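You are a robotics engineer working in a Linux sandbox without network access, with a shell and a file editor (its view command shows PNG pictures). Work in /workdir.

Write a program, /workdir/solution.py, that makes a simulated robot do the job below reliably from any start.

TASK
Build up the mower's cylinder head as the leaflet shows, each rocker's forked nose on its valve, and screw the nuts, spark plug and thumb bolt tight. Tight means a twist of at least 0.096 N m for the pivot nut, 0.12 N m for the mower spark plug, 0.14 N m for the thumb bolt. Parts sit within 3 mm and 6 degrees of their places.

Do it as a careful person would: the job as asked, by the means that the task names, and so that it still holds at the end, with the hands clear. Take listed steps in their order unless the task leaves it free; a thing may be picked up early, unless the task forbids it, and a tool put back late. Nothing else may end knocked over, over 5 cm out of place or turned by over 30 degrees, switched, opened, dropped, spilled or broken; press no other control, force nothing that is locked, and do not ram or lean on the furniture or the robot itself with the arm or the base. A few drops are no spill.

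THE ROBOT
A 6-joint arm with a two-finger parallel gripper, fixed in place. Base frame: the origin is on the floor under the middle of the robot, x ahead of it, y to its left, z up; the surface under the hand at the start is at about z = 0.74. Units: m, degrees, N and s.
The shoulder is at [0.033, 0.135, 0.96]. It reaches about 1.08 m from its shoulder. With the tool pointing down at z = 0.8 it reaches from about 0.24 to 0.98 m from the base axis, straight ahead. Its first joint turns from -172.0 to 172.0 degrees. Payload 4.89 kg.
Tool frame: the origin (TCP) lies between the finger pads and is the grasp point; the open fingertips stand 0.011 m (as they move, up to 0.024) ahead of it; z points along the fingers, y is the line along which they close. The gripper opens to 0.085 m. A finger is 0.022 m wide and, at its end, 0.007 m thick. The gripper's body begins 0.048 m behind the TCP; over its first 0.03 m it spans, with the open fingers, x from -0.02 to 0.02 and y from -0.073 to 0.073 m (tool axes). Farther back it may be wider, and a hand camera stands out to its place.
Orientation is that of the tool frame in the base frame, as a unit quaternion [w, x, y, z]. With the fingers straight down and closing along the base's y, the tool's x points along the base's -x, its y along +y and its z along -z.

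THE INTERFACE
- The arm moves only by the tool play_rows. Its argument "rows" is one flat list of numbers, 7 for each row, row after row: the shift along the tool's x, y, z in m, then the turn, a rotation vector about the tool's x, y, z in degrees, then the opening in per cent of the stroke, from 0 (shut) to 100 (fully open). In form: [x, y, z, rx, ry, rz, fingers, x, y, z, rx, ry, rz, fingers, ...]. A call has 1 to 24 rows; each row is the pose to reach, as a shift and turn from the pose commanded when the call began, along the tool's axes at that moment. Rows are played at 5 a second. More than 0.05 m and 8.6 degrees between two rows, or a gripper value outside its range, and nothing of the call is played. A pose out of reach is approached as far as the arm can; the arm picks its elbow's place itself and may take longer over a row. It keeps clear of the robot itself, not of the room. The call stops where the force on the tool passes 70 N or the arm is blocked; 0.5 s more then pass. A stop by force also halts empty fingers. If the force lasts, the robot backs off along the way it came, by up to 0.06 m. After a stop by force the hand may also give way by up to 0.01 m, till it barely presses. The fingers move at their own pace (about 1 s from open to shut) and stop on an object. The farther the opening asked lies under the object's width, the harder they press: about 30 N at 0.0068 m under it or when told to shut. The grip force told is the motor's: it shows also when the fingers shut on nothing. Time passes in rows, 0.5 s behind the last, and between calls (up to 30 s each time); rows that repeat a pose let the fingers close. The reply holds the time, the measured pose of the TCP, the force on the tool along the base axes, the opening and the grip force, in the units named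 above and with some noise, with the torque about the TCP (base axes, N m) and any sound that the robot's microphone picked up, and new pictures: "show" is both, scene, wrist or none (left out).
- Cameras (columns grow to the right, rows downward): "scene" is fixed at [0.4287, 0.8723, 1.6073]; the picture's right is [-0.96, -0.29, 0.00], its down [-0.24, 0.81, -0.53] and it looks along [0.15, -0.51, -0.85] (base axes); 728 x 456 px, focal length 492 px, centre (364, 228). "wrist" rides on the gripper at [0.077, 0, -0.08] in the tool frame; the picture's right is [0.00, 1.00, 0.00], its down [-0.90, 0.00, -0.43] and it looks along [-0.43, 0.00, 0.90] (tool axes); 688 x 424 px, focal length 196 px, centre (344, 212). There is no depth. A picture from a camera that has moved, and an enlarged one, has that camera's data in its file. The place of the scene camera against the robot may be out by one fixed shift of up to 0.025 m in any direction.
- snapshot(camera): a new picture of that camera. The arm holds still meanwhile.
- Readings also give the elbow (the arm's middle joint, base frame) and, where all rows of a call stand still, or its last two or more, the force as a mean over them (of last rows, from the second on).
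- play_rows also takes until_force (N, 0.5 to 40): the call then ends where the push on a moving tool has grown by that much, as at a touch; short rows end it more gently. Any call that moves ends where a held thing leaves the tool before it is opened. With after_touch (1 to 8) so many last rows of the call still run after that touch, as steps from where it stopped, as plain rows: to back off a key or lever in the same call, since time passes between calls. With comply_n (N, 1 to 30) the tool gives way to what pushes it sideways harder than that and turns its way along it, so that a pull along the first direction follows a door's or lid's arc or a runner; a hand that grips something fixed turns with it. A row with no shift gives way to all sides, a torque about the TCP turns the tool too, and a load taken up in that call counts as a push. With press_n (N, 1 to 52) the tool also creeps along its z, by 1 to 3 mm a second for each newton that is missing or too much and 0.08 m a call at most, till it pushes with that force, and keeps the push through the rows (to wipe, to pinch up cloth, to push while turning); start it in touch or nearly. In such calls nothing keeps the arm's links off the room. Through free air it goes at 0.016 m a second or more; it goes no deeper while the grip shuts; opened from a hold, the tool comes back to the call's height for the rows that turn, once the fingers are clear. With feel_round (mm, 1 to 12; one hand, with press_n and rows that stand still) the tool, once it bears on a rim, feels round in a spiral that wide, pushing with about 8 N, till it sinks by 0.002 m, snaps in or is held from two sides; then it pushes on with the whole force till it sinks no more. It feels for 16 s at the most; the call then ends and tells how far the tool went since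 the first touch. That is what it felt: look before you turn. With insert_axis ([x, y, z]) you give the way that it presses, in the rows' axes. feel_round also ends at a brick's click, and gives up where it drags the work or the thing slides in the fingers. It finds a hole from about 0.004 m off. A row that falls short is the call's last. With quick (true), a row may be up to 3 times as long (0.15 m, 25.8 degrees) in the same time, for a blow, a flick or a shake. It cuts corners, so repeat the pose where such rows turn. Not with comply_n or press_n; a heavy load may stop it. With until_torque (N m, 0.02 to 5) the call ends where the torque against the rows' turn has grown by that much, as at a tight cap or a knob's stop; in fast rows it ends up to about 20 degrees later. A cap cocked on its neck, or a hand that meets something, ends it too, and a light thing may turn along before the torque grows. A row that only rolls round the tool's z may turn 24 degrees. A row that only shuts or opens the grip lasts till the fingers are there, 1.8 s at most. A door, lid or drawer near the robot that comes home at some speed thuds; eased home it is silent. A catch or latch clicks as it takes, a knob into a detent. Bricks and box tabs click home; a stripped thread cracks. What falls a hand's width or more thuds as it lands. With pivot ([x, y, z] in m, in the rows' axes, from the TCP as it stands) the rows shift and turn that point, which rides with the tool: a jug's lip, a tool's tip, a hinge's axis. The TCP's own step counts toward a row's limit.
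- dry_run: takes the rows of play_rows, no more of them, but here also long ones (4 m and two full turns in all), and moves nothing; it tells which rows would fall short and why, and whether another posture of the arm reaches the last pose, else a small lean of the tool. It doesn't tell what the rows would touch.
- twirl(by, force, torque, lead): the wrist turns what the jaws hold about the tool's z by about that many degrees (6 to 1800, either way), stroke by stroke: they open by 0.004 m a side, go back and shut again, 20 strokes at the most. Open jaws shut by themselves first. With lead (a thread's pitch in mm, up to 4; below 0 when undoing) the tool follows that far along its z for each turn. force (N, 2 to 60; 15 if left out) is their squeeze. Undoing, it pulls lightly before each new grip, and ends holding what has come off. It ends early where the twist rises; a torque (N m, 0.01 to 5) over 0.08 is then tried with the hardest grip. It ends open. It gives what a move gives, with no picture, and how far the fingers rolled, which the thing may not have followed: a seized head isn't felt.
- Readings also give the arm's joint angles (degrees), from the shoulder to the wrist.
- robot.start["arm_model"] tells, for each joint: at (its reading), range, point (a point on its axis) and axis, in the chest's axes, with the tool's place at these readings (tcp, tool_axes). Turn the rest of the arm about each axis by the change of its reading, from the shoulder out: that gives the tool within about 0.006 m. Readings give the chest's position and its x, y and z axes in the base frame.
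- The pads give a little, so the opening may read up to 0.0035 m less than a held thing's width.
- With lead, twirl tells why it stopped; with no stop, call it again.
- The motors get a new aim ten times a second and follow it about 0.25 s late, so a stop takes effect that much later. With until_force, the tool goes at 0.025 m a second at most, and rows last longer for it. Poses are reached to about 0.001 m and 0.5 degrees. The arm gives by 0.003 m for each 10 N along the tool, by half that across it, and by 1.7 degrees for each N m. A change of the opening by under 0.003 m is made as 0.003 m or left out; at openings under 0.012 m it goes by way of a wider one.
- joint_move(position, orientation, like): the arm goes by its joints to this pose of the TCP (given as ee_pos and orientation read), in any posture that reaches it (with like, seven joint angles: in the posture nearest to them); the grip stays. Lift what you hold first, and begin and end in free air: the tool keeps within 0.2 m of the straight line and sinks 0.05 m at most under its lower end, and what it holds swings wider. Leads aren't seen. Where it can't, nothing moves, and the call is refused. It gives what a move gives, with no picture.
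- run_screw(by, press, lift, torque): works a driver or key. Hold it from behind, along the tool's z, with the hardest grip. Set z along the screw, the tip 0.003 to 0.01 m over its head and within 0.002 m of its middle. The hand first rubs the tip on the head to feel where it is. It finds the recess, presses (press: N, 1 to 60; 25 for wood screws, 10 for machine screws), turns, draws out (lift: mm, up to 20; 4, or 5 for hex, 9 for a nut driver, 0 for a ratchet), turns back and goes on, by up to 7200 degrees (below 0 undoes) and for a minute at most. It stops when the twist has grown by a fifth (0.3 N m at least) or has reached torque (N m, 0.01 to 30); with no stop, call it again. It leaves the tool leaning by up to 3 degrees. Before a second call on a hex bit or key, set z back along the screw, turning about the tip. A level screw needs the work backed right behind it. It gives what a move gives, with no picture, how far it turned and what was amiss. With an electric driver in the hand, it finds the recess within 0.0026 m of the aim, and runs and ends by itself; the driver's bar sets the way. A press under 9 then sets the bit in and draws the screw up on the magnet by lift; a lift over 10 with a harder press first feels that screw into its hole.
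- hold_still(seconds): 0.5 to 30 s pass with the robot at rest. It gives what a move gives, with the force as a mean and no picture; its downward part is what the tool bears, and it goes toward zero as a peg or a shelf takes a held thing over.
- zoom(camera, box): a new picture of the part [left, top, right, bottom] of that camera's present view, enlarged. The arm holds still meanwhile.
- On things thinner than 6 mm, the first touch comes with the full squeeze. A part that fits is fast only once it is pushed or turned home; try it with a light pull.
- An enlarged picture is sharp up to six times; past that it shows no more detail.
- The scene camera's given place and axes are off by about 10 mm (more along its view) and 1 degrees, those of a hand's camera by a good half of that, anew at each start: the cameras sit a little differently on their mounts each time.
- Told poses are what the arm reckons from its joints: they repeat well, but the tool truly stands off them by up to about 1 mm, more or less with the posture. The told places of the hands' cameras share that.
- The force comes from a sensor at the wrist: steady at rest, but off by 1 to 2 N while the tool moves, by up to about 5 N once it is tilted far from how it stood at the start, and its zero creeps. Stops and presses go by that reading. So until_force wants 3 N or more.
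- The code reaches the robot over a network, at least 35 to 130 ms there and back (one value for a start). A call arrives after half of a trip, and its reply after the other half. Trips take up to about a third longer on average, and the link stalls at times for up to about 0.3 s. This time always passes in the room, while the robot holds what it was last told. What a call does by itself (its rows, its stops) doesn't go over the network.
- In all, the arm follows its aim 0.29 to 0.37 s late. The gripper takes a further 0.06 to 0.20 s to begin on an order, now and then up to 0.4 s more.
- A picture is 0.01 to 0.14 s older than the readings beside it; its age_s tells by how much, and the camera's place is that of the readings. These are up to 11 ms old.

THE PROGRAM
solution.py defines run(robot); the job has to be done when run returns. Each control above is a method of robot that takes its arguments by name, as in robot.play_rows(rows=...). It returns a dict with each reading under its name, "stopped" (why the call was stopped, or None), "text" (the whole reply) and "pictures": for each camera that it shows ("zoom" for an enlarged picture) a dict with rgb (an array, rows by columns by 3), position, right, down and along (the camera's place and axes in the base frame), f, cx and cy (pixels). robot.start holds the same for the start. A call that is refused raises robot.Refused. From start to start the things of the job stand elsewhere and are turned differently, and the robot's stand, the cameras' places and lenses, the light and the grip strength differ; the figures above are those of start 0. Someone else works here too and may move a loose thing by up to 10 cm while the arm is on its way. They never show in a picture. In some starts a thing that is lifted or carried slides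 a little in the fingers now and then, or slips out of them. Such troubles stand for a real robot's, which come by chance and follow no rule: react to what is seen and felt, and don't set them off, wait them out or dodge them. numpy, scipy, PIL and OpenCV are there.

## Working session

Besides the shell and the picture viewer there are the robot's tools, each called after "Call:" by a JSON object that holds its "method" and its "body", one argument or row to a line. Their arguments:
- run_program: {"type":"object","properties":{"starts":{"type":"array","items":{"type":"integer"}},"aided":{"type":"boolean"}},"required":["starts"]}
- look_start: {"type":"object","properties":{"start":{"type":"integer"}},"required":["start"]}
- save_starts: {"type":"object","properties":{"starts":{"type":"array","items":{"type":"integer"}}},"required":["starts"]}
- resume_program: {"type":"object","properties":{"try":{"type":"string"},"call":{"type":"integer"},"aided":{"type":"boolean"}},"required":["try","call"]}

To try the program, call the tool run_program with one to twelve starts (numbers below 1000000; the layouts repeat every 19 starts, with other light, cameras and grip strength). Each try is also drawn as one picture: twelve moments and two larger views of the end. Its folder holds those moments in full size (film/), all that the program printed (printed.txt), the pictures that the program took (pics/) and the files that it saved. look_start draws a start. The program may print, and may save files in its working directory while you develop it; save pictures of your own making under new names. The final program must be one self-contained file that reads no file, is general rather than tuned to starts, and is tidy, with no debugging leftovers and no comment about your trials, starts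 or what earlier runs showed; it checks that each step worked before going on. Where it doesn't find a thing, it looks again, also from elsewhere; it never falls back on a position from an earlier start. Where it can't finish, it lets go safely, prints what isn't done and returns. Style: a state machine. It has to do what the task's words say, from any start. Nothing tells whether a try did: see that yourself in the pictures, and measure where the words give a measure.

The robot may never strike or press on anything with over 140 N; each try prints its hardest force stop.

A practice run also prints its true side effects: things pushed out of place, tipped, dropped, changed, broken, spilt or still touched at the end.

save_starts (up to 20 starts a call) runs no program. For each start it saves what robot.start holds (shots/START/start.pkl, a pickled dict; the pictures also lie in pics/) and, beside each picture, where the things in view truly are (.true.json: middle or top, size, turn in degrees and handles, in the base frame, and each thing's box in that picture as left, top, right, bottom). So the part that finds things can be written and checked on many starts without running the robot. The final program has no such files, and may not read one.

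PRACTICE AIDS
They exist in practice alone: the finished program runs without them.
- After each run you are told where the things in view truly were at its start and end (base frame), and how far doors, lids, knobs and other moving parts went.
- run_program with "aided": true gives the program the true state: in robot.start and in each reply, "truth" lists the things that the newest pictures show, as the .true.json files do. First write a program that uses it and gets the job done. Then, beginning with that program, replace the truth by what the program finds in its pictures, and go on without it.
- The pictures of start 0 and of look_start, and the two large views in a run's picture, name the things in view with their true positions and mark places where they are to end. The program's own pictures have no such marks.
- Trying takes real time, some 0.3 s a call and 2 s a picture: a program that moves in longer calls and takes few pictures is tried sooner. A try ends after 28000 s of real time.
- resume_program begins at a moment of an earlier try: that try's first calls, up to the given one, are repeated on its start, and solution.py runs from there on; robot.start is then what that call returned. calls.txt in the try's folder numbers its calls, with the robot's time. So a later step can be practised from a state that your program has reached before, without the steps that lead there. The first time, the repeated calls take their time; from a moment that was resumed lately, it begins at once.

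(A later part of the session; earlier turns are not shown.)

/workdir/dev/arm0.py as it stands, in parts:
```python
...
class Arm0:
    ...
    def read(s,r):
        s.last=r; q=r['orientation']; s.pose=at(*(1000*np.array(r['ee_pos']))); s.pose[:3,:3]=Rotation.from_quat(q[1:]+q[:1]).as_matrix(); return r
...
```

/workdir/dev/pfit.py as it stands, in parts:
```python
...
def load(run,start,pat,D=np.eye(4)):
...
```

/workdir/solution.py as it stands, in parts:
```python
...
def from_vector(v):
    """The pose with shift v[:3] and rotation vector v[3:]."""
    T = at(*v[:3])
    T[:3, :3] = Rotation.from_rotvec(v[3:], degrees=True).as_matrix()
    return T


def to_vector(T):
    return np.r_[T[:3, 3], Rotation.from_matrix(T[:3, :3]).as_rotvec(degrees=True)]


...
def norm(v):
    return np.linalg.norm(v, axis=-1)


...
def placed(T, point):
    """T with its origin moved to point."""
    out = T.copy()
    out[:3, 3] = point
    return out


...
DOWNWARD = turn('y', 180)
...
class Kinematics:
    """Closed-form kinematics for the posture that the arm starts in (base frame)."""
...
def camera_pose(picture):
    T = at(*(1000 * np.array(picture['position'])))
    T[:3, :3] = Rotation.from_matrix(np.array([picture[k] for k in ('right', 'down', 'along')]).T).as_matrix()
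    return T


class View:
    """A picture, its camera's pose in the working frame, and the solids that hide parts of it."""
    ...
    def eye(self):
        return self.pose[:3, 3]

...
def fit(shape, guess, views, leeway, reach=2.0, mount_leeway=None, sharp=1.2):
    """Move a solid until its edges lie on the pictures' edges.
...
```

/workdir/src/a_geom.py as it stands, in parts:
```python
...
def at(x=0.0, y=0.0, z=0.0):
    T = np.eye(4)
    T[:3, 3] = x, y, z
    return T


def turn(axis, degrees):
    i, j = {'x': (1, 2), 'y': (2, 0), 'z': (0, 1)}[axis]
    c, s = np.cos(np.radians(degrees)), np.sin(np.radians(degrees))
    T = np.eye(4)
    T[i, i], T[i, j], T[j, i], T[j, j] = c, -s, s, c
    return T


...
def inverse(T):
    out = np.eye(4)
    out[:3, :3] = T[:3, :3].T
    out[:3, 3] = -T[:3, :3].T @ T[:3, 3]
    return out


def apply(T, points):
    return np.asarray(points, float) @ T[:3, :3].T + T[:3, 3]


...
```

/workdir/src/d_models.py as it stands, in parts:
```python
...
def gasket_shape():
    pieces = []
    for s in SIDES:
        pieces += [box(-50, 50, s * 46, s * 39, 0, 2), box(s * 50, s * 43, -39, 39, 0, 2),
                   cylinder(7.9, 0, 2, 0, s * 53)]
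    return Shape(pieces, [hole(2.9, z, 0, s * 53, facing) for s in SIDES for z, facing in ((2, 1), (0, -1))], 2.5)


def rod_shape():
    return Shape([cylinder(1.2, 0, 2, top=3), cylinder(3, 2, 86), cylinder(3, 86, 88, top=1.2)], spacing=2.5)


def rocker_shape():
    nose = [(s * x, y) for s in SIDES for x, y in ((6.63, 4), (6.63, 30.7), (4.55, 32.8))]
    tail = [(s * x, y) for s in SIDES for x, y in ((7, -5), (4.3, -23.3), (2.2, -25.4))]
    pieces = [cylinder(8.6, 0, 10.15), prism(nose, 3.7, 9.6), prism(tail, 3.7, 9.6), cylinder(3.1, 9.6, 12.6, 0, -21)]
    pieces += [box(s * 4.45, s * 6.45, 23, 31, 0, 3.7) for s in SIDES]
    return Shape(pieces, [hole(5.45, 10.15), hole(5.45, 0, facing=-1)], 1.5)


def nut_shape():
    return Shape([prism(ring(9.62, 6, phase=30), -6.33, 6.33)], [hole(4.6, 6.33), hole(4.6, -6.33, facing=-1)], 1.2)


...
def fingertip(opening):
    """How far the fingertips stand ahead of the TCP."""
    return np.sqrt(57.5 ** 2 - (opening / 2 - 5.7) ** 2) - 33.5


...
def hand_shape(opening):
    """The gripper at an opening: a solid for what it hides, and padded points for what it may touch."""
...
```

```bash
cd /workdir; cat src/d_models.py src/e_find.py dev/lib.py dev/draw.py dev/arm0.py
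```

```text
# ---------------------------------------------------------------- the bench, the parts and the hand
# Board frame: z = 0 on the board, x along it towards the rack, y away from the robot.
# Head frame: the same axes, with the origin under the threaded post.

SIDES = (-1, 1)
TABLE_Z, BOARD_HEIGHT = -12.0, 752.0
HEAD_ON_BOARD, GASKET_ON_RAILS = at(-20.5, 35), at(-250, 35, 9)
RACK_Z, RACK_Y = 30.0, -90.0
ROD_HOLES, PLUG_HOLE = (165.0, 210.0), 265.0
DECK_Z, RIM_Z, STUD_SEAT_Z, STUD_TOP_Z, DOWEL_TOP_Z = 78.0, 84.0, 106.0, 127.0, 96.0


def head_shape():
    pieces = [box(-63.6, 121.6, -59.6, 59.6, 75.5, DECK_Z), box(-63.6, 121.6, -59.6, 59.6, 13, 75.5, drawn=False),
              box(-78.2, 135.4, -74.4, 74.4, 0, 13.1), cylinder(8, DECK_Z, 100)]
    marks = [hole(5.3, 100), hole(8.45, DECK_Z, 88)]
    for s in SIDES:
        pieces += [box(-49.55, 49.55, s * 45.55, s * 40.2, DECK_Z, 83.7),
                   box(s * 49.55, s * 44.2, -40.2, 40.2, DECK_Z, 83.7),
                   cylinder(8, DECK_Z, 83.7, 0, s * 53), cylinder(2, 83.7, 94, 0, s * 53),
                   prism(ring(6.66, 6, s * 26, -3, 30), DECK_Z, 105.9), cylinder(4.04, 105.9, 126, s * 26, -3),
                   cylinder(9, DECK_Z, 100.7, s * 26, 24, drawn=False), cylinder(10.5, 100.7, 103.9, s * 26, 24),
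                   cylinder(3.1, 103.9, 108.45, s * 26, 24)]
        marks.append(hole(4.97, DECK_Z, s * 26, -24))
    return Shape(pieces, marks, 2.5)


def board_shape():
    pieces = [box(-369.3, 369.3, -134.5, 134.5, TABLE_Z, 0), box(147.3, 344.7, -110, -70, 0, RACK_Z)]
    pieces += [box(-325, -175, 35 + s * 35.1, 35 + s * 42.9, 0, 8.8) for s in SIDES]
    return Shape(pieces, [hole(4, RACK_Z, x, RACK_Y) for x in (*ROD_HOLES, 325)], 4.0)


def gasket_shape():
    pieces = []
    for s in SIDES:
        pieces += [box(-50, 50, s * 46, s * 39, 0, 2), box(s * 50, s * 43, -39, 39, 0, 2),
                   cylinder(7.9, 0, 2, 0, s * 53)]
    return Shape(pieces, [hole(2.9, z, 0, s * 53, facing) for s in SIDES for z, facing in ((2, 1), (0, -1))], 2.5)


def rod_shape():
    return Shape([cylinder(1.2, 0, 2, top=3), cylinder(3, 2, 86), cylinder(3, 86, 88, top=1.2)], spacing=2.5)


def rocker_shape():
    nose = [(s * x, y) for s in SIDES for x, y in ((6.63, 4), (6.63, 30.7), (4.55, 32.8))]
    tail = [(s * x, y) for s in SIDES for x, y in ((7, -5), (4.3, -23.3), (2.2, -25.4))]
    pieces = [cylinder(8.6, 0, 10.15), prism(nose, 3.7, 9.6), prism(tail, 3.7, 9.6), cylinder(3.1, 9.6, 12.6, 0, -21)]
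    pieces += [box(s * 4.45, s * 6.45, 23, 31, 0, 3.7) for s in SIDES]
    return Shape(pieces, [hole(5.45, 10.15), hole(5.45, 0, facing=-1)], 1.5)


def nut_shape():
    return Shape([prism(ring(9.62, 6, phase=30), -6.33, 6.33)], [hole(4.6, 6.33), hole(4.6, -6.33, facing=-1)], 1.2)


def plug_shape():
    return Shape([cylinder(6.8, -12, 0), cylinder(9.5, 0, 8.2), prism(ring(12.1, 6, phase=30), 8.2, 19.15),
                  cylinder(6.1, 19.15, 36), cylinder(6.1, 36, 52.2, drawn=False), cylinder(3.04, 52.2, 60)],
                 spacing=1.5)


def cover_shape():
    pieces = [box(-49.7, 49.7, -45.7, 45.7, 0, 50.7), box(-35.4, 35.4, -21.1, 21.1, 50.7, 63.5)]
    pieces += [cylinder(8, 0, 4.4, 0, s * 53) for s in SIDES]
    stripes = [([(-39.9, s * 31.1, 52.5), (39.9, s * 31.1, 52.5), (39.9, s * 34.9, 52.5), (-39.9, s * 34.9, 52.5)], UP)
               for s in SIDES]
    return Shape(pieces, [hole(3.6, 63.5)] + [hole(3.3, 4.4, 0, s * 53) for s in SIDES] + stripes, 3.0)


def bolt_shape():
    knob = Piece([(*p, z) for r, z in ((13.5, 63.6), (15.05, 65.1), (15.05, 74.3), (13.5, 75.8))
                  for p in ring(r, 8, phase=22.5)])
    return Shape([cylinder(2, 0, 1, top=2.9), cylinder(2.9, 1, 58.6), cylinder(8.1, 58.6, 63.6), knob])


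HEAD, BOARD = head_shape(), board_shape()
BENCH = Shape(BOARD.pieces + [p.moved(HEAD_ON_BOARD) for p in HEAD.pieces[:4]], spacing=5.0)
TABLE = Shape([box(-900, 900, -260, 600, -90, TABLE_Z)], spacing=0)
NEIGHBOURS = Shape([Piece([(x, y, z) for x in (-420, 460) for y, z in ((176, -12), (362, 256), (460, 256), (460, -12))]),
                    box(-600, -412, 60, 300, TABLE_Z, 50), box(412, 600, 60, 400, TABLE_Z, 70)], spacing=0)

FULL_OPENING = 85.3


def fingertip(opening):
    """How far the fingertips stand ahead of the TCP."""
    return np.sqrt(57.5 ** 2 - (opening / 2 - 5.7) ** 2) - 33.5


def surface_points(piece, spacing):
    points = []
    for a, b, c in piece.corners[piece.hull.simplices]:
        n = int(np.ceil(2 * max(norm(a - b), norm(b - c), norm(c - a)) / spacing))
        u, v = np.array([(i, j) for i in range(n + 1) for j in range(n + 1 - i)]).T / n
        points.append(a + np.outer(u, b - a) + np.outer(v, c - a))
    points = np.vstack(points)
    _, first = np.unique(np.floor(points / spacing), axis=0, return_index=True)
    return np.vstack([piece.corners, points[first]])


@functools.lru_cache(None)
def hand_shape(opening):
    """The gripper at an opening: a solid for what it hides, and padded points for what it may touch."""
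    tip, half = fingertip(opening), opening / 2
    fine, coarse = [], [cylinder(40, -150, -78), box(-30, 30, -42, 42, -90, -62), box(-68, -30, -24, 24, -135, -70)]
    for s in SIDES:
        def link(width, outline):
            return Piece([(x, s * y, z) for x in (-width, width) for y, z in outline])
        fine += [box(-11, 11, s * half, s * (half + 6.6), tip - 37.5, tip),
                 link(8, [(half + 6, tip - 5), (half + 12, tip - 8), (half + 31, tip - 48), (half + 2, tip - 48)])]
        coarse += [link(19.5, [(half + 2, tip - 42), (half + 12, tip - 39), (20, -82), (7, -82)]),
                   link(14, [(half + 20, tip - 46), (half + 31, tip - 48), (62 + half / 4, -62 - half / 2), (30, -90)])]
    camera = [box(66, 100, -16, 16, -114, -72), box(30, 75, -8, 8, -122, -95)]
    near = np.vstack([surface_points(p, 3.5) for p in fine])
    far = np.vstack([surface_points(p, 9.0) for p in coarse + camera])
    return Shape(fine + coarse[:2] + coarse[3:], spacing=0), np.vstack([near, far]), np.r_[0 * near[:, 0], 2.5 + 0 * far[:, 0]]


# ---------------------------------------------------------------- finding things in pictures

def tints(rgb):
    """How green and how warm each pixel is, whatever its brightness."""
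    r, g, b = np.moveaxis(np.log(rgb + 10.0), -1, 0)
    return np.stack([g - (r + b) / 2, r - b], -1).astype(np.float32)


def guess_board(view):
    """The board's pose in the base frame, from the colours of a view laid flat on its level."""
    cell, half = 6.0, 200
    axis = (np.arange(2 * half) - half) * cell
    ground = np.stack([*np.meshgrid(axis, axis), np.full((2 * half, 2 * half), BOARD_HEIGHT)], -1)
    pixels = view.project(ground)
    colours = view.sample(tints(view.soft), pixels)
    seen = view.unhidden(ground.reshape(-1, 3)).reshape(ground.shape[:2])
    green = (np.clip((colours[..., 0] - 0.1) / 0.08, -1, 1) * (colours[..., 1] < 0.2) - (colours[..., 1] >= 0.2)) * seen
    wood = np.clip((colours[..., 1] - 0.3) / 0.3, 0, 1) * seen
    near = np.stack(np.meshgrid(axis[half - 80:half + 81], axis[half - 80:half + 81]), -1)
    best = (-np.inf, None)
    for yaw in range(0, 360, 3):
        x, y = np.abs(np.moveaxis(near @ turn('z', yaw)[:2, :2], -1, 0))
        rack = np.all(np.abs(near @ turn('z', yaw)[:2, :2] - (246, RACK_Y)) < (105, 30), -1)
        board = (x < 370) & (y < 135)
        rim = (x < 410) & (y < 175) & ~board
        score = cv2.filter2D(green.astype(np.float32), -1, np.float32(rim / rim.sum() - board / board.sum()))
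        score += cv2.filter2D(wood.astype(np.float32), -1, np.float32(rack / rack.sum()))
        score[ground[..., :2] @ turn('z', yaw)[:2, 1] < 250] = -np.inf
        spot = np.unravel_index(score.argmax(), score.shape)
        if score[spot] > best[0]:
            best = score[spot], at(*ground[spot]) @ turn('z', yaw)
    return best
import glob,pickle,sys,time,json
for _f in sorted(glob.glob('/workdir/src/[a-z]_*.py')): exec(compile(open(_f).read(),_f,'exec'))
np.set_printoptions(precision=2,suppress=True,linewidth=200)
exec(open('/workdir/dev/draw.py').read())
def overlay(view,items,scale=1.0,label=None):
    im=cv2.resize(np.ascontiguousarray(view.rgb),None,fx=scale,fy=scale,interpolation=cv2.INTER_CUBIC if scale>=1 else cv2.INTER_AREA)
    im=(255*(im/255.)**0.7).astype(np.uint8)
    for (shape,T),col in zip(items,itertools.cycle([(255,0,0),(0,255,255),(255,0,255),(255,255,0)])):
        i=view.showing(shape,T)
        for u in (view.project(apply(T,shape.points[i]))+0.5)*scale-0.5:
            cv2.circle(im,tuple(int(round(x*16)) for x in u),10,col,-1,cv2.LINE_AA,4)
    if label: cv2.putText(im,label,(3,14),0,0.45,(255,255,0),1)
    return im
def sheet(ims,out,cols=2):
    h=max(i.shape[0] for i in ims);w=max(i.shape[1] for i in ims);r=(len(ims)+cols-1)//cols
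    M=np.zeros((h*r,w*cols,3),np.uint8)
    for k,i in enumerate(ims): M[k//cols*h:k//cols*h+i.shape[0],k%cols*w:k%cols*w+i.shape[1]]=i
    cv2.imwrite(out,M[...,::-1])
import pickle
class Arm0:
    def __init__(s,robot):
        s.robot=robot; s.kin=Kinematics(robot.start); s.log=[]; s.opening=100.; s.read(robot.start); s.aim=s.pose.copy()
        s.mount=inverse(s.pose)@camera_pose(robot.start['pictures']['wrist'])
    def read(s,r):
        s.last=r; q=r['orientation']; s.pose=at(*(1000*np.array(r['ee_pos']))); s.pose[:3,:3]=Rotation.from_quat(q[1:]+q[:1]).as_matrix(); return r
    def play(s,poses,**kw):
        for k in range(0,len(poses),20):
            part=poses[k:k+20]; rows=[]
            for T in part:
                v=to_vector(inverse(s.aim)@T); rows+=list(v[:3]/1000)+list(v[3:])+[s.opening]
            r=s.read(s.robot.play_rows(rows=[float(x) for x in rows],**kw))
            if r['stopped'] or 'out of reach' in r['text']:
                print('STOP',r['stopped'],[k for k in r if 'reach' in k]); s.aim=s.pose.copy(); return r
            s.aim=part[-1]
        return r
    def line(s,T,step=45,**kw):
        v=to_vector(inverse(s.aim)@T); n=int(max(1,np.ceil(max(norm(v[:3])/step,norm(v[3:])/8))))
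        return s.play([s.aim@from_vector(v*k/n) for k in range(1,n+1)]+[T],**kw)
    def swing(s,T):
        q0,q1=s.kin.joints(s.aim,0),s.kin.joints(T)
        if q1 is None: print('unreachable'); return False
        for n in range(1,200):
            P=[s.kin.frames(q0+(q1-q0)*k/n)[3] for k in range(n+1)]
            d=[to_vector(inverse(a)@b) for a,b in zip(P,P[1:])]
            if max(norm(v[:3]) for v in d)<46 and max(norm(v[3:]) for v in d)<8: break
        s.play(P[1:]+[T]); return True
    def shot(s,tag,pt=None,mag=6.):
        if pt is None: pic=s.robot.snapshot(camera='wrist')['pictures']['wrist']
        else:
            c=apply(inverse(s.pose@s.mount),pt); u=344+196.4*c[0]/c[2]; v=212+196.4*c[1]/c[2]
            w=688/mag/2;h=424/mag/2; u=min(max(u,w),688-w); v=min(max(v,h),424-h)
            pic=s.robot.zoom(camera='wrist',box=[float(u-w),float(v-h),float(u+w),float(v+h)])['pictures']['zoom']
        s.log.append(dict(tag=tag,pic=pic,aim=s.aim.copy(),pose=s.pose.copy(),width=s.last['width']*1000))
    def sceneshot(s,tag,pt,mag=6.):
        p=s.robot.start['pictures']['scene']; c=apply(inverse(camera_pose(p)),pt); u=364+p['f']*c[0]/c[2]; v=228+p['f']*c[1]/c[2]
        w=728/mag/2;h=456/mag/2; u=min(max(u,w),728-w); v=min(max(v,h),456-h)
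        pic=s.robot.zoom(camera='scene',box=[float(u-w),float(v-h),float(u+w),float(v+h)])['pictures']['zoom']
        s.log.append(dict(tag=tag,pic=pic,aim=s.aim.copy(),pose=s.pose.copy(),width=s.last['width']*1000))
    def camto(s,pt,dist,yaw,tilt):
        T=turn('z',yaw)@DOWNWARD@turn('y',tilt); C=T@s.mount
        return placed(T,np.array(pt)-C[:3,2]*dist-C[:3,3])
    def grip(s,mm):
        s.opening=mm/85.3*100; return s.play([s.aim]*2)
    def save(s): pickle.dump(s.log,open('log.pkl','wb'))
```

View /workdir/start0/pics/000_scene.png

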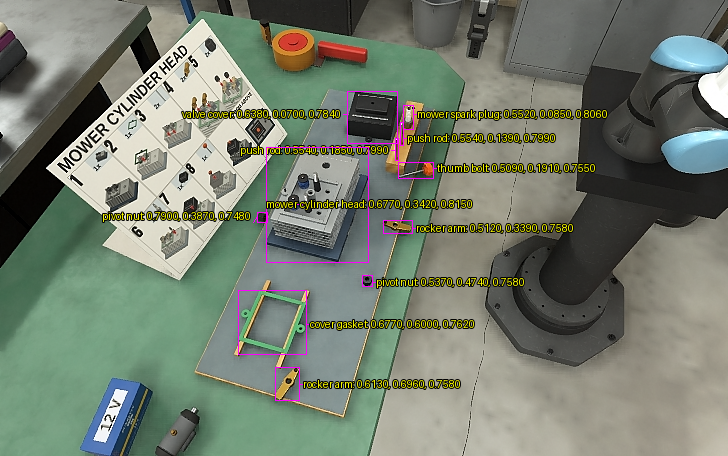

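```bash
cd /workdir; ls shots/0 shots/0/pics; cat shots/0/pics/000_scene.true.json | python3 -c "
import json,sys
d=json.load(sys.stdin)
for t in (d if isinstance(d,list) else d.get('things',d)): print(t)
"; cat dev/e4.py; cat dev/base.py; ls runs; ls runs/006_start0; head -30 runs/006_start0/calls.txt
```

```text
shots/0:
pics
start.pkl

shots/0/pics:
000_scene.json
000_scene.png
000_scene.true.json
000_wrist.json
000_wrist.png
000_wrist.true.json
{'name': 'cover gasket', 'centre': [0.677, 0.6, 0.762], 'size': [0.1, 0.122, 0.002], 'yaw': -90.0, 'tilt': 0, 'foot_top_z': [0.761, 0.763], 'box': [238, 290, 306, 354]}
{'name': 'push rod', 'centre': [0.554, 0.185, 0.799], 'size': [0.006, 0.006, 0.088], 'yaw': -90.0, 'tilt': 3, 'foot_top_z': [0.755, 0.843], 'box': [395, 138, 398, 160]}
{'name': 'rocker arm', 'centre': [0.613, 0.696, 0.758], 'size': [0.018, 0.058, 0.013], 'yaw': -14.0, 'tilt': 0, 'foot_top_z': [0.752, 0.764], 'box': [275, 367, 299, 400]}
{'name': 'push rod', 'centre': [0.554, 0.139, 0.799], 'size': [0.006, 0.006, 0.088], 'yaw': -90.0, 'tilt': 3, 'foot_top_z': [0.755, 0.843], 'box': [400, 122, 403, 145]}
{'name': 'rocker arm', 'centre': [0.512, 0.339, 0.758], 'size': [0.018, 0.058, 0.013], 'yaw': 90.0, 'tilt': 0, 'foot_top_z': [0.752, 0.764], 'box': [383, 220, 412, 233]}
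{'name': 'valve cover', 'centre': [0.638, 0.07, 0.784], 'size': [0.1, 0.122, 0.064], 'yaw': -174.0, 'tilt': 0, 'foot_top_z': [0.752, 0.816], 'box': [347, 91, 397, 143]}
{'name': 'pivot nut', 'centre': [0.537, 0.474, 0.758], 'size': [0.017, 0.02, 0.013], 'yaw': -68.0, 'tilt': 0, 'foot_top_z': [0.752, 0.765], 'box': [362, 275, 372, 286]}
{'name': 'pivot nut', 'centre': [0.79, 0.387, 0.748], 'size': [0.017, 0.02, 0.013], 'yaw': -6.0, 'tilt': 90, 'foot_top_z': [0.74, 0.757], 'box': [257, 212, 267, 222]}
{'name': 'mower spark plug', 'centre': [0.552, 0.085, 0.806], 'size': [0.024, 0.021, 0.073], 'yaw': -90.0, 'tilt': 0, 'foot_top_z': [0.77, 0.843], 'box': [403, 105, 413, 129]}
{'name': 'thumb bolt', 'centre': [0.509, 0.191, 0.755], 'size': [0.03, 0.03, 0.076], 'yaw': 129.0, 'tilt': 92, 'foot_top_z': [0.734, 0.775], 'box': [398, 162, 433, 178]}
{'name': 'mower cylinder head', 'centre': [0.677, 0.342, 0.815], 'size': [0.215, 0.15, 0.127], 'yaw': -90.0, 'tilt': 0, 'foot_top_z': [0.752, 0.879], 'box': [266, 147, 368, 262]}
def run(robot):
    a=Arm0(robot)
    T={}
    for t in robot.start['truth']: T.setdefault(t['name'],[]).append(1000*np.array(t['centre']))
    def view(name,c,dist,views,mag,safe=930):
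        for yaw,tilt in views:
            P=a.camto(c,dist,yaw,tilt); H=placed(P,[P[0,3],P[1,3],max(P[2,3],safe)])
            if a.kin.joints(H) is None or a.kin.joints(P) is None: print('skip',name,yaw,tilt); continue
            a.line(placed(a.aim,[a.aim[0,3],a.aim[1,3],max(a.aim[2,3],safe)])) if a.aim[2,3]<safe-1 else 0
            a.swing(H)
            if H[2,3]>P[2,3]: a.line(P)
            a.shot(f'{name} {yaw} {tilt}',c,mag)
    head=T['mower cylinder head'][0]; c=head+[0,35,25]
    view('head',c,230,[(0,25),(0,-5),(0,-30),(60,0),(90,25),(90,-20),(-60,0),(-90,25),(-90,-20),(170,25)],4)
    view('headw',head,300,[(0,0),(90,0),(-90,0),(0,-30)],3)
    for i,t in enumerate(T['rocker arm']): view(f'rocker{i}',t,170,[(0,25),(0,-25),(90,-25),(-80,-25)],6,850)
    for i,t in enumerate(T['pivot nut']):
        if t[0]<600: view(f'nut{i}',t,170,[(0,25),(0,-25),(70,-10),(-60,-20)],6,870)
    view('gasket',T['cover gasket'][0],220,[(0,25),(0,-15),(-90,0)],3.2,900)
    # fingers
    P=placed(DOWNWARD,T['cover gasket'][0]+[-90,0,110]); a.swing(P)
    for w in (85.3,50,25,10,0):
        a.grip(w); a.shot(f'fingers {w}',apply(a.pose,[0,0,10]),2.5 if w>30 else 6)
        if w in(85.3,25,0): a.sceneshot(f'sfing {w}',apply(a.pose,[0,0,-30]),4)
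    a.grip(85.3)
    view('rack',T['mower spark plug'][0]+[0,20,0],260,[(0,25),(0,-25),(80,0),(-80,0)],3)
    view('plug',T['mower spark plug'][0],200,[(0,-35),(-40,-30)],5)
    view('bolt',T['thumb bolt'][0],240,[(0,25),(90,25),(0,-10)],6)
    view('cover',T['valve cover'][0],250,[(0,25),(60,-10),(0,-20),(-90,0)],3.5)
    a.save()
import numpy as np, pickle, time
from scipy.spatial.transform import Rotation as Rot
def Rz(d): return Rot.from_euler('z',d,degrees=True).as_matrix()
def Ry(d): return Rot.from_euler('y',d,degrees=True).as_matrix()
def Rx(d): return Rot.from_euler('x',d,degrees=True).as_matrix()
DOWN=np.diag([-1.,1.,-1.])
class A:
    def __init__(s,robot):
        s.r=robot; s.grip=100.; s.log=[]; s.take(robot.start); s.n=0; s.sync()
    def sync(s): s.p,s.R=s.mp.copy(),s.mR.copy()
    def take(s,r):
        s.last=r
        if 'ee_pos' in r:
            s.mp=np.array(r['ee_pos'],float); q=r['orientation']; s.mR=Rot.from_quat([q[1],q[2],q[3],q[0]]).as_matrix()
        return r
    def move(s,p=None,R=None,grip=None,step=0.045,turn=8.,hold=1,**kw):
        p=s.p.copy() if p is None else np.array(p,float); R=s.R.copy() if R is None else R
        if grip is not None: s.grip=grip
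        while True:
            d=s.R.T@(p-s.p); w=Rot.from_matrix(s.R.T@R).as_rotvec(degrees=True)
            n=max(1,int(np.ceil(max(np.linalg.norm(d)/step,np.linalg.norm(w)/turn))))
            m=min(n,24-hold); rows=[]
            for i in list(range(1,m+1))+[m]*hold: rows+=list(d*i/n)+list(w*i/n)+[s.grip]
            r=s.take(s.r.play_rows(rows=[float(v) for v in rows],**kw))
            if r['stopped']:
                s.sync(); return r
            s.p=s.p+s.R@d*m/n; s.R=s.R@Rot.from_rotvec(w*m/n,degrees=True).as_matrix()
            if m==n: return r
    def shot(s,tag,pt=None,mag=6.,cam='wrist'):
        if pt is None: pic=s.r.snapshot(camera=cam)['pictures'][cam]
        else:
            pc=s.p+s.R@[0.077,0,-0.08]; d=np.array(pt)-pc
            ax=s.R@np.array([[0,1,0],[-0.9014,0,-0.433],[-0.433,0,0.9014]]).T
            c=ax.T@d; u=344+196.4*c[0]/c[2]; v=212+196.4*c[1]/c[2]
            w=688/mag/2;h=424/mag/2; u=min(max(u,w),688-w); v=min(max(v,h),424-h)
            pic=s.r.zoom(camera='wrist',box=[float(u-w),float(v-h),float(u+w),float(v+h)])['pictures']['zoom']
        s.log.append(dict(tag=tag,pic=pic,p=s.p.copy(),R=s.R.copy(),mp=s.mp.copy(),mR=s.mR.copy(),width=s.last.get('width'),joints=s.last.get('joint angles')))
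        return pic
    def save(s): pickle.dump(s.log,open('log.pkl','wb'))
    def camto(s,pt,dist,yaw,tilt):
        """camera at dist from pt, on its axis; tilt=0 tool vertical"""
        R=Rz(yaw)@DOWN@Ry(tilt); al=R@[-0.433,0,0.9014]
        p=np.array(pt)-al*dist-R@[0.077,0,-0.08]
        return p,R
002_start0
003_start2
004_start1
005_start1
006_start0
006_start1
calls.txt
film
film.png
log.pkl
pics
printed.txt
solution.py
1 2.8 s play_rows
2 2.9 s zoom
3 4.7 s play_rows
4 4.8 s zoom
5 6.6 s play_rows
6 6.8 s zoom
7 9.6 s play_rows
8 9.7 s zoom
9 11.9 s play_rows
10 12.0 s zoom
11 14.2 s play_rows
12 14.3 s zoom
13 19.2 s play_rows
14 20.2 s play_rows
15 20.4 s zoom
16 22.4 s play_rows
17 22.5 s zoom
18 25.6 s play_rows
19 25.7 s zoom
20 31.5 s play_rows
21 35.1 s play_rows
22 35.3 s zoom
23 40.1 s play_rows
24 41.5 s play_rows
25 41.6 s zoom
26 45.0 s play_rows
27 45.2 s zoom
28 50.0 s play_rows
29 51.6 s play_rows
30 51.7 s zoom
```

```bash
cd /workdir; python3 - <<'EOF'
import pickle,numpy as np
s=pickle.load(open('shots/2/start.pkl','rb'))
print(s.keys()); print(s['text'][:1500])
for k,v in s['pictures']['wrist'].items():
    if k!='rgb': print(k,v)
import json
for t in json.load(open('shots/2/pics/000_scene.true.json')): print(t['name'],t['centre'],t['yaw'],t['tilt'])
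EOF
cat runs/006_start0/printed.txt | head -40; cat dev/pfit.py | head -20; cat dev/t_board.py
```

```text
dict_keys(['stopped', 'text', 'time', 'ee_pos', 'orientation', 'force', 'wrist_torque', 'width', 'grip_force', 'joint angles', 'elbow', 'chest position', 'chest axes', 'pictures', 'arm_model'])
time: 0.0
ee_pos: [0.4093, 0.3582, 1.0926]
orientation: [0.0, 0.0, 1.0, 0.0]
force: [0.0, 0.0, 0.0]
wrist_torque: [0.0, 0.0, 0.0]
width: 0.0852
grip_force: 0.0
joint angles: [30.2, -0.9, 0.0, 98.3, 97.3, 90.0, 30.2]
elbow: [0.0511, 0.0031, 1.385]
chest position: [-0.0001, -0.0, 0.9602]
chest axes: [[1.0, 0.0, 0.0], [0.0, 1.0, 0.0], [0.0, 0.0, 1.0]]
position [0.3284 0.3579 1.1711]
right [-6.e-04  1.e+00  4.e-04]
down [9.024e-01 3.000e-04 4.309e-01]
along [ 4.309e-01  6.000e-04 -9.024e-01]
f 196.4
cx 344.0
cy 212.0
age_s 0.045
skip rocker0 0 25
skip rocker0 -80 -25
skip gasket 0 25
exec(open('/workdir/dev/lib.py').read())
from scipy.spatial import cKDTree
def pfit(make,params,groups,iters=4,reach=1.0,fixed=(),leeway=(3,3,3,2,2,2),mount=False,sig=1.5):
    """groups: list of dict(views=[...],T=pose). Joint fit of dimensions and poses."""
    names=[n for n in params if n not in fixed]; p0=dict(params)
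    for it in range(iters):
        S=make(**params); rc=reach*0.6**it
        dS=[]
        for n in names:
            S2=make(**{**params,n:params[n]+0.05})
            key=lambda s:np.c_[s.points,0.3*np.abs(s.tangents),0.3*(s.normals[0]+s.normals[1])]
            d,j=cKDTree(key(S2)).query(key(S)); dp=(S2.points[j]-S.points)/0.05
            dp-=S.tangents*(dp*S.tangents).sum(1)[:,None]; dp[norm(dp)>2.5]=0; dS.append(dp)
        N=len(names)+12*len(groups); A=[];b=[];w=[];sp=[]
        for g,G in enumerate(groups):
            for v in G['views']:
                i=v.showing(S,G['T'])
                if len(i)<6: continue
                off,tr,wt,sl,spread=edge_equations(S,G['T'],v,i,rc,1.3)
                J=np.zeros((len(i),N))
exec(open('/workdir/dev/lib.py').read())
for s in sorted(int(p.split('/')[-1]) for p in glob.glob('/workdir/shots/*')):
    d=pickle.load(open(f'/workdir/shots/{s}/start.pkl','rb'))
    g=[t for c in('scene','wrist') for t in json.load(open(f'/workdir/shots/{s}/pics/000_{c}.true.json'))['things'] if 'gasket' in t['name']][0]
    B=at(*(1000*np.array(g['centre'])))@turn('z',g['yaw'])@at(250,-35,-10)
    out=[]
    for c in('scene','wrist'):
        t=time.time(); p=d['pictures'][c]; v=View(p,camera_pose(p))
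        sc,T=guess_board(v); e=to_vector(inverse(B)@T); out.append(f'{c} {sc:.2f} {e[[0,1,5]]} {time.time()-t:.1f}s')
    print(s,*out)Traceback (most recent call last):
  File "<stdin>", line 7, in <module>
TypeError: string indices must be integers, not 'str'
```

Call:
{"method": "save_starts", "body": {
  "starts": [1019,2041,3063,4085,5107,6129,7151,8173,9195,10217,11239,12261,13283,14305,15327,16349,17371,18393,19415]
}}

```text
shots/1019: start.pkl, pics/000_scene.true.json, pics/000_wrist.true.json
shots/2041: start.pkl, pics/000_scene.true.json, pics/000_wrist.true.json
shots/3063: start.pkl, pics/000_scene.true.json, pics/000_wrist.true.json
shots/4085: start.pkl, pics/000_scene.true.json, pics/000_wrist.true.json
shots/5107: start.pkl, pics/000_scene.true.json, pics/000_wrist.true.json
shots/6129: start.pkl, pics/000_scene.true.json, pics/000_wrist.true.json
shots/7151: start.pkl, pics/000_scene.true.json, pics/000_wrist.true.json
shots/8173: start.pkl, pics/000_scene.true.json, pics/000_wrist.true.json
shots/9195: start.pkl, pics/000_scene.true.json, pics/000_wrist.true.json
shots/10217: start.pkl, pics/000_scene.true.json, pics/000_wrist.true.json
shots/11239: start.pkl, pics/000_scene.true.json, pics/000_wrist.true.json
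shots/12261: start.pkl, pics/000_scene.true.json, pics/000_wrist.true.json
shots/13283: start.pkl, pics/000_scene.true.json, pics/000_wrist.true.json
shots/14305: start.pkl, pics/000_scene.true.json, pics/000_wrist.true.json
shots/15327: start.pkl, pics/000_scene.true.json, pics/000_wrist.true.json
shots/16349: start.pkl, pics/000_scene.true.json, pics/000_wrist.true.json
shots/17371: start.pkl, pics/000_scene.true.json, pics/000_wrist.true.json
shots/18393: start.pkl, pics/000_scene.true.json, pics/000_wrist.true.json
shots/19415: start.pkl, pics/000_scene.true.json, pics/000_wrist.true.json
```

```bash
cd /workdir; cat > dev/t_layouts.py <<'EOF'
exec(open('/workdir/dev/lib.py').read())
def truth(s):
    T={}
    for c in('scene','wrist'):
        for t in json.load(open(f'/workdir/shots/{s}/pics/000_{c}.true.json'))['things']:
            T[(t['name'],tuple(t['centre']))]=t
    return list(T.values())
if __name__=='__main__':
  for s in sorted((int(p.split('/')[-1]) for p in glob.glob('/workdir/shots/*')),key=lambda s:(s%19,s)):
    d=pickle.load(open(f'/workdir/shots/{s}/start.pkl','rb')); tr=truth(s)
    g=[t for t in tr if 'gasket' in t['name']][0]
    B=at(*(1000*np.array(g['centre'])))@turn('z',g['yaw'])@at(250,-35,-10)
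    o=f"{s%19:2d} {s:5d} B{B[:3,3].round()} {g['yaw']:.0f} ch{np.array(d['chest position'])*1000}"
    for t in sorted(tr,key=lambda t:t['name']):
        if any(k in t['name'] for k in('rocker','nut','valve','bolt')):
            p=apply(inverse(B),1000*np.array(t['centre'])); o+=f" {t['name'].split()[-1][0]}({p[0]:.0f},{p[1]:.0f},t{t['tilt']})"
    print(o)
EOF
python3 dev/t_layouts.py
```

```text
 0     0 B[642. 350. 752.] -90 ch[ -0.2   0.2 960. ] n(-124,-105,t0) n(-37,148,t90) a(-346,-29,t0) a(11,-130,t0) b(159,-133,t92) c(280,-4,t0)
 0  4085 B[642. 350. 752.] -90 ch[ -0.    0.2 960. ] n(-124,-105,t0) n(-37,148,t90) a(-346,-29,t0) a(11,-130,t0) b(159,-133,t92) c(280,-4,t0)
 1     1 B[642. 200. 752.] -90 ch[  0.1   0.  960. ] n(-2,-152,t90) n(-125,145,t90) a(-331,-88,t0) a(-159,-158,t177) b(163,-11,t80) c(297,63,t0)
 1 18393 B[642. 200. 752.] -90 ch[ -0.1   0.2 960.1] n(-2,-152,t90) n(-125,145,t90) a(-331,-88,t0) a(-159,-158,t177) b(163,-11,t80) c(297,63,t0)
 2     2 B[592. 150. 752.] -90 ch[ -0.1  -0.  960.2] n(-232,-91,t0) n(160,12,t0) a(-347,-91,t0) a(1,-127,t0) b(405,-98,t80) c(315,66,t0)
 2 13283 B[592. 150. 752.] -90 ch[ -0.1   0.1 960.1] n(-232,-91,t0) n(160,12,t0) a(-347,-91,t0) a(1,-127,t0) b(405,-98,t80) c(315,66,t0)
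 3     3 B[666. 312. 752.] -45 ch[  0.2  -0.1 959.9] n(-333,-132,t0) n(146,-12,t0) a(-379,7,t20) a(-145,123,t0) b(379,-84,t91) c(324,107,t0)
 3  8173 B[666. 312. 752.] -45 ch[ -0.    0.1 960. ] n(-333,-132,t0) n(146,-12,t0) a(-379,7,t20) a(-145,123,t0) b(379,-84,t91) c(324,107,t0)
 4     4 B[692. 250. 752.] -90 ch[ -0.1  -0.1 960. ] n(137,-77,t0) n(-61,-76,t0) a(-366,-55,t0) a(-328,-131,t0) b(289,-45,t79) c(294,86,t0)
 4  3063 B[692. 250. 752.] -90 ch[  0.   -0.  960.2] n(137,-77,t0) n(-61,-76,t0) a(-366,-55,t0) a(-328,-131,t0) b(289,-45,t79) c(294,86,t0)
 5     5 B[692. 300. 752.] -90 ch[  0.1   0.  960.1] n(-15,-108,t0) n(46,-93,t0) a(-244,-76,t0) a(-350,45,t0) b(380,-106,t69) c(264,39,t0)
 5 17371 B[692. 300. 752.] -90 ch[ -0.2   0.1 960.1] n(-15,-108,t0) n(46,-93,t0) a(-244,-76,t0) a(-350,45,t0) b(380,-106,t69) c(264,39,t0)
 6     6 B[692. 250. 752.] -90 ch[ -0.  -0. 960.] n(-220,-62,t0) n(-148,96,t0) a(-295,-123,t0) a(-174,-134,t0) b(102,-90,t79) c(227,6,t0)
 6 12261 B[692. 250. 752.] -90 ch[ -0.  -0. 960.] n(-220,-62,t0) n(-148,96,t0) a(-295,-123,t0) a(-174,-134,t0) b(102,-90,t79) c(227,6,t0)
 7     7 B[ 454. -595.  752.] -135 ch[  0.1   0.1 960. ] n(-138,82,t0) n(-172,-70,t0) a(-367,-95,t0) a(-47,-73,t0) b(236,74,t79) c(333,69,t0)
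 7  7151 B[ 453. -595.  752.] -135 ch[  0.  -0. 960.] n(-138,83,t0) n(-172,-70,t0) a(-367,-94,t0) a(-47,-72,t0) b(236,75,t79) c(332,70,t0)
 8     8 B[792. 300. 752.] -90 ch[ -0.1   0.1 960.1] n(-30,-100,t0) n(-359,-11,t0) a(-124,-84,t0) a(-315,-112,t0) b(88,-93,t79) c(317,42,t0)
 8  2041 B[792. 300. 752.] -90 ch[  0.    0.  959.9] n(-30,-100,t0) n(-359,-11,t0) a(-124,-84,t0) a(-315,-112,t0) b(88,-93,t79) c(317,42,t0)
 9     9 B[592. 300. 752.] -90 ch[ -0.1  -0.2 960. ] n(-60,-100,t0) n(-356,-87,t0) a(-356,28,t0) a(-177,-70,t0) b(50,-122,t92) c(209,41,t0)
 9 16349 B[592. 300. 752.] -90 ch[ -0.1  -0.2 959.8] n(-60,-100,t0) n(-356,-87,t0) a(-356,28,t0) a(-177,-70,t0) b(50,-122,t92) c(209,41,t0)
10    10 B[642. 200. 752.] -90 ch[  0.   -0.2 960.1] n(-46,-68,t0) n(-135,-145,t0) a(-48,-122,t0) a(-362,-133,t0) b(341,-123,t78) c(297,81,t0)
10 11239 B[642. 200. 752.] -90 ch[  0.2   0.1 960.1] n(-46,-68,t0) n(-135,-145,t0) a(-48,-122,t0) a(-362,-133,t0) b(341,-123,t78) c(297,81,t0)
11    11 B[742. 300. 752.] -90 ch[ -0.2   0.1 960. ] n(-91,-106,t0) n(25,-127,t0) a(-341,-130,t0) a(-15,-147,t18) b(106,-90,t79) c(317,15,t0)
11  6129 B[742. 300. 752.] -90 ch[ -0.   0. 960.] n(-91,-106,t0) n(25,-127,t0) a(-341,-130,t0) a(-15,-147,t18) b(106,-90,t79) c(317,15,t0)
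12    12 B[642. 250. 752.] -90 ch[  0.1  -0.  959.9] n(-204,-142,t90) n(-325,36,t0) a(-286,-84,t0) a(-204,-99,t0) b(403,-161,t80) c(295,87,t0)
12  1019 B[642. 250. 752.] -90 ch[  0.1  -0.  960.1] n(-204,-142,t90) n(-325,36,t0) a(-286,-84,t0) a(-204,-99,t0) b(403,-161,t80) c(295,87,t0)
13    13 B[692. 200. 752.] -90 ch[ -0.1   0.1 960.1] n(-139,114,t0) n(-369,-155,t90) a(-336,-46,t0) a(-360,41,t0) b(365,-46,t90) c(222,18,t0)
13 15327 B[692. 200. 752.] -90 ch[  0.1  -0.  960. ] n(-139,114,t0) n(-369,-155,t90) a(-336,-46,t0) a(-360,41,t0) b(365,-46,t90) c(222,18,t0)
14    14 B[792. 300. 752.] -90 ch[ -0.1  -0.  959.9] n(-82,-114,t0) n(-142,77,t0) a(-320,-115,t0) a(-174,-69,t0) b(334,-123,t79) c(331,59,t0)
14 10217 B[792. 300. 752.] -90 ch[  0.   -0.  959.9] n(-82,-114,t0) n(-142,77,t0) a(-320,-115,t0) a(-174,-69,t0) b(334,-123,t79) c(331,59,t0)
15    15 B[692. 350. 752.] -90 ch[ -0.  -0. 960.] n(-134,-149,t90) n(-357,-12,t0) a(-351,58,t0) a(-285,-109,t0) b(358,65,t92) c(227,66,t0)
15  5107 B[692. 350. 752.] -90 ch[  0.    0.2 960.1] n(-134,-149,t90) n(-357,-12,t0) a(-351,58,t0) a(-285,-109,t0) b(358,65,t92) c(227,66,t0)
16    16 B[692. 300. 752.] -90 ch[ -0.   -0.2 960. ] n(-327,-91,t0) n(-295,-154,t90) a(-136,79,t0) a(-114,-95,t0) b(54,-134,t92) c(310,57,t0)
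16 19415 B[692. 300. 752.] -90 ch[ -0.1  -0.  960. ] n(-327,-91,t0) n(-295,-154,t90) a(-136,79,t0) a(-114,-95,t0) b(54,-134,t92) c(310,57,t0)
17    17 B[692. 300. 752.] -90 ch[  0.   -0.1 960. ] n(-352,-45,t0) n(-139,86,t0) a(-62,-87,t0) a(-235,-135,t0) b(156,95,t79) c(201,2,t0)
17 14305 B[692. 300. 752.] -90 ch[  0.1  -0.1 959.9] n(-352,-45,t0) n(-139,86,t0) a(-62,-87,t0) a(-235,-135,t0) b(156,95,t79) c(201,2,t0)
18    18 B[642. 300. 752.] -90 ch[ -0.2   0.  960.1] n(-218,-147,t90) n(-349,40,t0) a(-363,-42,t0) a(-326,-118,t0) b(112,-75,t79) c(321,103,t0)
18  9195 B[642. 300. 752.] -90 ch[  0.    0.2 959.9] n(-218,-147,t90) n(-349,40,t0) a(-363,-42,t0) a(-326,-118,t0) b(112,-75,t79) c(321,103,t0)
```

```bash
cd /workdir; mkdir -p old_shots; for s in 1019 2041 3063 4085 5107 6129 7151 8173 9195 10217 11239 12261 13283 14305 15327 16349 17371 18393 19415; do true; done; rmdir old_shots
cat > src/f_arm.py <<'EOF'


# ---------------------------------------------------------------- the arm's controls

class Trouble(Exception):
    """A step did not go as planned."""


def between(start, goal, shift=40.0, degrees=7.5):
    """Poses on the straight way to a goal, the start left out."""
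    v = to_vector(inverse(start) @ goal)
    n = int(np.ceil(max(norm(v[:3]) / shift, norm(v[3:]) / degrees, 1)))
    return [start @ from_vector(v * k / n) for k in range(1, n + 1)]


class Arm:
    """Moves, grips and pictures, with all poses in the working frame."""

    def __init__(self, robot):
        self.robot, self.kinematics = robot, Kinematics(robot.start)
        self.frame, self.camera_error, self.opening = np.eye(4), np.eye(4), FULL_OPENING
        self.read(robot.start)
        self.aim = self.pose
        self.lens = robot.start['pictures']['wrist']
        self.told_mount = inverse(self.pose) @ camera_pose(self.lens)

    def read(self, reply):
        w, x, y, z = reply['orientation']
        T = at(*(1000 * np.array(reply['ee_pos'])))
        T[:3, :3] = Rotation.from_quat([x, y, z, w]).as_matrix()
        self.pose, self.width = inverse(self.frame) @ T, 1000 * reply['width']
        self.force = np.array(reply['force']) @ self.frame[:3, :3]
        return reply

    def shift_frame(self, T):
        """Make T the origin of the working frame."""
        self.frame, self.pose, self.aim = self.frame @ T, inverse(T) @ self.pose, inverse(T) @ self.aim

    @property
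    def mount(self):
        return self.told_mount @ self.camera_error

    def joints(self, T, margin=3.0):
        return self.kinematics.joints(self.frame @ T, margin)

    def frames(self, q):
        return [inverse(self.frame) @ T for T in self.kinematics.frames(q)]

    def play(self, poses, **options):
        """Go through the poses; False where the call was stopped on the way."""
        for k in range(0, len(poses), 20):
            part = poses[k:k + 20]
            rows = [np.r_[to_vector(inverse(self.aim) @ T) / [1e3, 1e3, 1e3, 1, 1, 1], self.opening / FULL_OPENING * 100]
                    for T in part]
            reply = self.read(self.robot.play_rows(rows=np.concatenate(rows).tolist(), **options))
            if reply['stopped'] or 'out of reach' in reply['text']:
                self.aim = self.pose
                return False
            self.aim = part[-1]
        return True

    def line(self, goal, shift=40.0, **options):
        return self.play(between(self.aim, goal, shift) + [goal], **options)

    def grip(self, opening):
        self.opening = float(np.clip(opening, 0, FULL_OPENING))
        self.play([self.aim] * 2)

    def picture(self, point=None, zoom=1.0):
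        """A picture of the hand's camera, enlarged about a point, and the camera's pose."""
        size, centre = np.array(self.lens['rgb'].shape[1::-1]), np.array([self.lens['cx'], self.lens['cy']])
        if zoom <= 1:
            picture = self.robot.snapshot(camera='wrist')['pictures']['wrist']
        else:
            p, half = apply(inverse(self.pose @ self.mount), point), size / zoom / 2
            middle = np.clip(centre + self.lens['f'] * p[:2] / max(p[2], 1), half, size - half)
            picture = self.robot.zoom(camera='wrist', box=np.r_[middle - half, middle + half].tolist())['pictures']['zoom']
        told = inverse(self.frame) @ camera_pose(picture)
        self.pose = told @ inverse(self.told_mount)
        return picture, told @ self.camera_error
EOF
cat > dev/x1.py <<'EOF'
import pickle
LOG=[]
def run(robot):
    try: go(robot)
    finally: pickle.dump(LOG,open('log.pkl','wb'))
def go(robot):
    np.set_printoptions(precision=2,suppress=True,linewidth=200)
    a=Arm(robot)
    tr={}
    for t in robot.start['truth']: tr.setdefault(t['name'],[]).append(t)
    def tpose(t): return at(*(1000*np.array(t['centre'])))@turn('z',t['yaw'])
    a.shift_frame(tpose(tr['cover gasket'][0])@at(250,-35,-10))
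    def guess(t,shape): return inverse(a.frame)@tpose(t)@at(*-shape.middle)
    def swing(T):
        q0,q1=a.joints(a.aim,0),a.joints(T)
        for n in range(1,200):
            P=[a.frames(q0+(q1-q0)*k/n)[3] for k in range(n+1)]
            d=[to_vector(inverse(x)@y) for x,y in zip(P,P[1:])]
            if max(norm(v[:3]) for v in d)<46 and max(norm(v[3:]) for v in d)<8: break
        a.play(P[1:]+[T,T])
    def travel(T,z=235):
        if a.aim[2,3]<z: a.line(placed(a.aim,[a.aim[0,3],a.aim[1,3],z]))
        swing(placed(T,[T[0,3],T[1,3],max(z,T[2,3])])); a.line(T)
    def view(pt,zoom,tag,screens=()):
        p,C=a.picture(pt,zoom); LOG.append(dict(tag=tag,pic=p,C=C,pose=a.pose,width=a.width))
        return View(p,C,[(hand_shape(round(a.width))[0],a.pose,1.0),*screens])
    def down(yaw,tilt=0): return turn('z',yaw)@DOWNWARD@turn('y',tilt)
    def camto(pt,dist,R):
        C=R@a.mount; return placed(R,np.array(pt)-C[:3,2]*dist-C[:3,3])
    H=HEAD_ON_BOARD; vs=[]
    c=apply(H,[20,0,85])
    for yaw,tilt in ((90,0),(0,-15),(180,15),(90,-25)):
        swing(camto(c,240,down(yaw,tilt))); vs.append(view(c,3.5,'cal'))
    for v in vs:
        print('single',fit(HEAD,H,[v],(15,15,15,2,2,3),12)[1])
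    H,s,D=fit(HEAD,H,vs,(10,10,3,.1,.1,3),14,(8,8,8,1,1,1)); a.camera_error=D
    print('cal',s,to_vector(H),to_vector(D))
    # small moves
    T0=placed(down(90),apply(H,[0,0,200])); swing(T0)
    def err(T): a.picture(c,6); return to_vector(placed(a.pose@inverse(T),a.pose[:3,3]-T[:3,3]))
    print('arrive',err(T0))
    for d in ((.5,0,0),(1,0,0),(1.5,0,0),(1,0,0),(.5,0,0),(0,0,0),(0,.5,0),(0,1,0),(0,.5,0),(0,0,0),(0,0,-10),(0,0,-20),(0,0,-30),(0,0,-10),(0,0,-30)):
        T=at(*d)@T0; a.line(T); print(d,err(T),a.force)
    robot.hold_still(seconds=3); print('held',err(T))
    def say(tag): print(tag,'pose',to_vector(inverse(DOWNWARD)@a.pose)[3:],a.pose[:3,3],'w',round(a.width,2),'F',a.force)
    def do(name,shape,G0,grasp,width,gap,seat,clear,entry,looks=((90,),(0,))):
        """grasp: tool pose in part frame with origin at the fingertips"""
        a.grip(60); c=apply(G0,shape.middle); vs=[]
        zoom=float(np.clip(150/shape.radius,1.5,6))
        for yaw in (90,20):
            travel(placed(down(yaw),c+[0,0,90]),150); vs.append(view(c,zoom,name+' find'))
        P,s,_=fit(shape,G0,vs,(3,3,2,3,3,5),3); print(name,'found',s,to_vector(inverse(G0)@P))
        opts=[(P@S,G) for S,G in grasp]
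        tip=at(z=-fingertip(width))
        def cost(T):
            q=a.joints(T); return 1e9 if q is None else abs(q[5])
        P,G=min(opts,key=lambda o:cost(o[0]@o[1]@tip)+cost(seat@o[1]@tip)); G=G@tip
        travel(at(z=40)@P@G,150); a.grip(width+gap)
        a.line(at(z=8)@P@G); ok=a.line(P@G,4,until_force=6); say(name+f' at grasp {ok}')
        a.grip(width-5); say('gripped'); held=inverse(a.pose)@P
        a.line(at(z=60)@a.aim); say('lifted')
        v=view(apply(a.pose@held,shape.middle),zoom*0.8,name+' held')
        T,s,_=fit(shape,a.pose@held,[v],(1.5,1.5,1.5,4,4,4),2.5); print('in hand',s,to_vector(inverse(a.pose@held)@T)); held=inverse(a.pose)@T
        travel(at(z=clear)@seat@inverse(held)); a.line(at(z=entry)@seat@inverse(held))
        for k in range(2):
            v=view(apply(H,[20,0,100]),2.2,name+' hover',[(shape,a.pose@held,1.)])
            H2,s,_=fit(HEAD,H,[v],(2,2,1,.2,.2,1),2); 
            goal=at(z=entry)@H2@inverse(H)@seat
            e=goal[:3,3]-(a.pose@held)[:3,3]; print('head',s,to_vector(inverse(H)@H2),'off',e)
            e[2]=0
            if k==0: T=at(*e)@a.aim; a.play([at(z=5)@T,T,T])
        ok=a.line(at(z=-entry-2)@a.aim,3,until_force=6); 
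        print('  descended',ok,'part above seat',to_vector(inverse(seat)@a.pose@held)); say('')
        return held
    def leave(width,name):
        a.grip(width+9); say('released'); a.line(at(z=50)@a.aim); view(apply(H,[20,0,100]),3,name+' after')
    def twirl(**kw):
        z=a.pose[2,3]; r=a.read(robot.twirl(**kw)); a.aim=a.pose; a.opening=a.width
        print('TWIRL',kw,'dz',a.pose[2,3]-z,{k:v for k,v in r.items() if k not in('text','pictures','chest axes','chest position','elbow')})
    S=gasket_shape(); two=[np.eye(4),turn('z',180)]
    do('gasket',S,GASKET_ON_RAILS,[(s,at(x*46.5,-21,-3)@down(y)) for s in two for x in(1,) for y in(90,-90)],7,14,H@at(z=84),50,16); leave(7,'gasket')
    for i,x in enumerate((-26,26)):
        do('rod',rod_shape(),at(ROD_HOLES[i],RACK_Y,3)@turn('x',-3),[(turn('x',0),at(z=70)@down(90))],6,16,H@at(x,-24,21.7),110,62); leave(6,'rod')
    for t,x in zip(tr['rocker arm'],(-26,26)):
        S=rocker_shape(); do('rocker',S,guess(t,S),[(np.eye(4),at(z=1.5)@down(y)) for y in(90,-90)],17.3,14,H@at(x,-3,106),40,25); leave(17.3,'rocker')
    for t,x in zip(tr['pivot nut'],(-26,26)):
        S=nut_shape(); do('nut',S,guess(t,S),[(turn('z',y),at(z=-1.8)@down(90)) for y in range(0,360,60)],16.7,14,H@at(x,-3,122.5),30,15)
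        view(apply(a.pose,[0,0,20]),6,'nut on stud')
        if x<0:
            twirl(by=360,force=15,torque=0.15,lead=1.25); view(apply(a.pose,[0,0,20]),6,'twirl')
            twirl(by=720,force=15,torque=0.15,lead=1.25); view(apply(a.pose,[0,0,20]),6,'twirl')
        twirl(by=1800,force=15,torque=0.15,lead=1.25); view(apply(a.pose,[0,0,20]),6,'twirl')
        twirl(by=1800,force=15,torque=0.15,lead=1.25); view(apply(a.pose,[0,0,20]),6,'twirl')
        leave(17,'nut')
EOF
cat src/[a-f]_*.py dev/x1.py > solution.py; python3 -c "exec(open('solution.py').read())"
```

```text
(no output)
```

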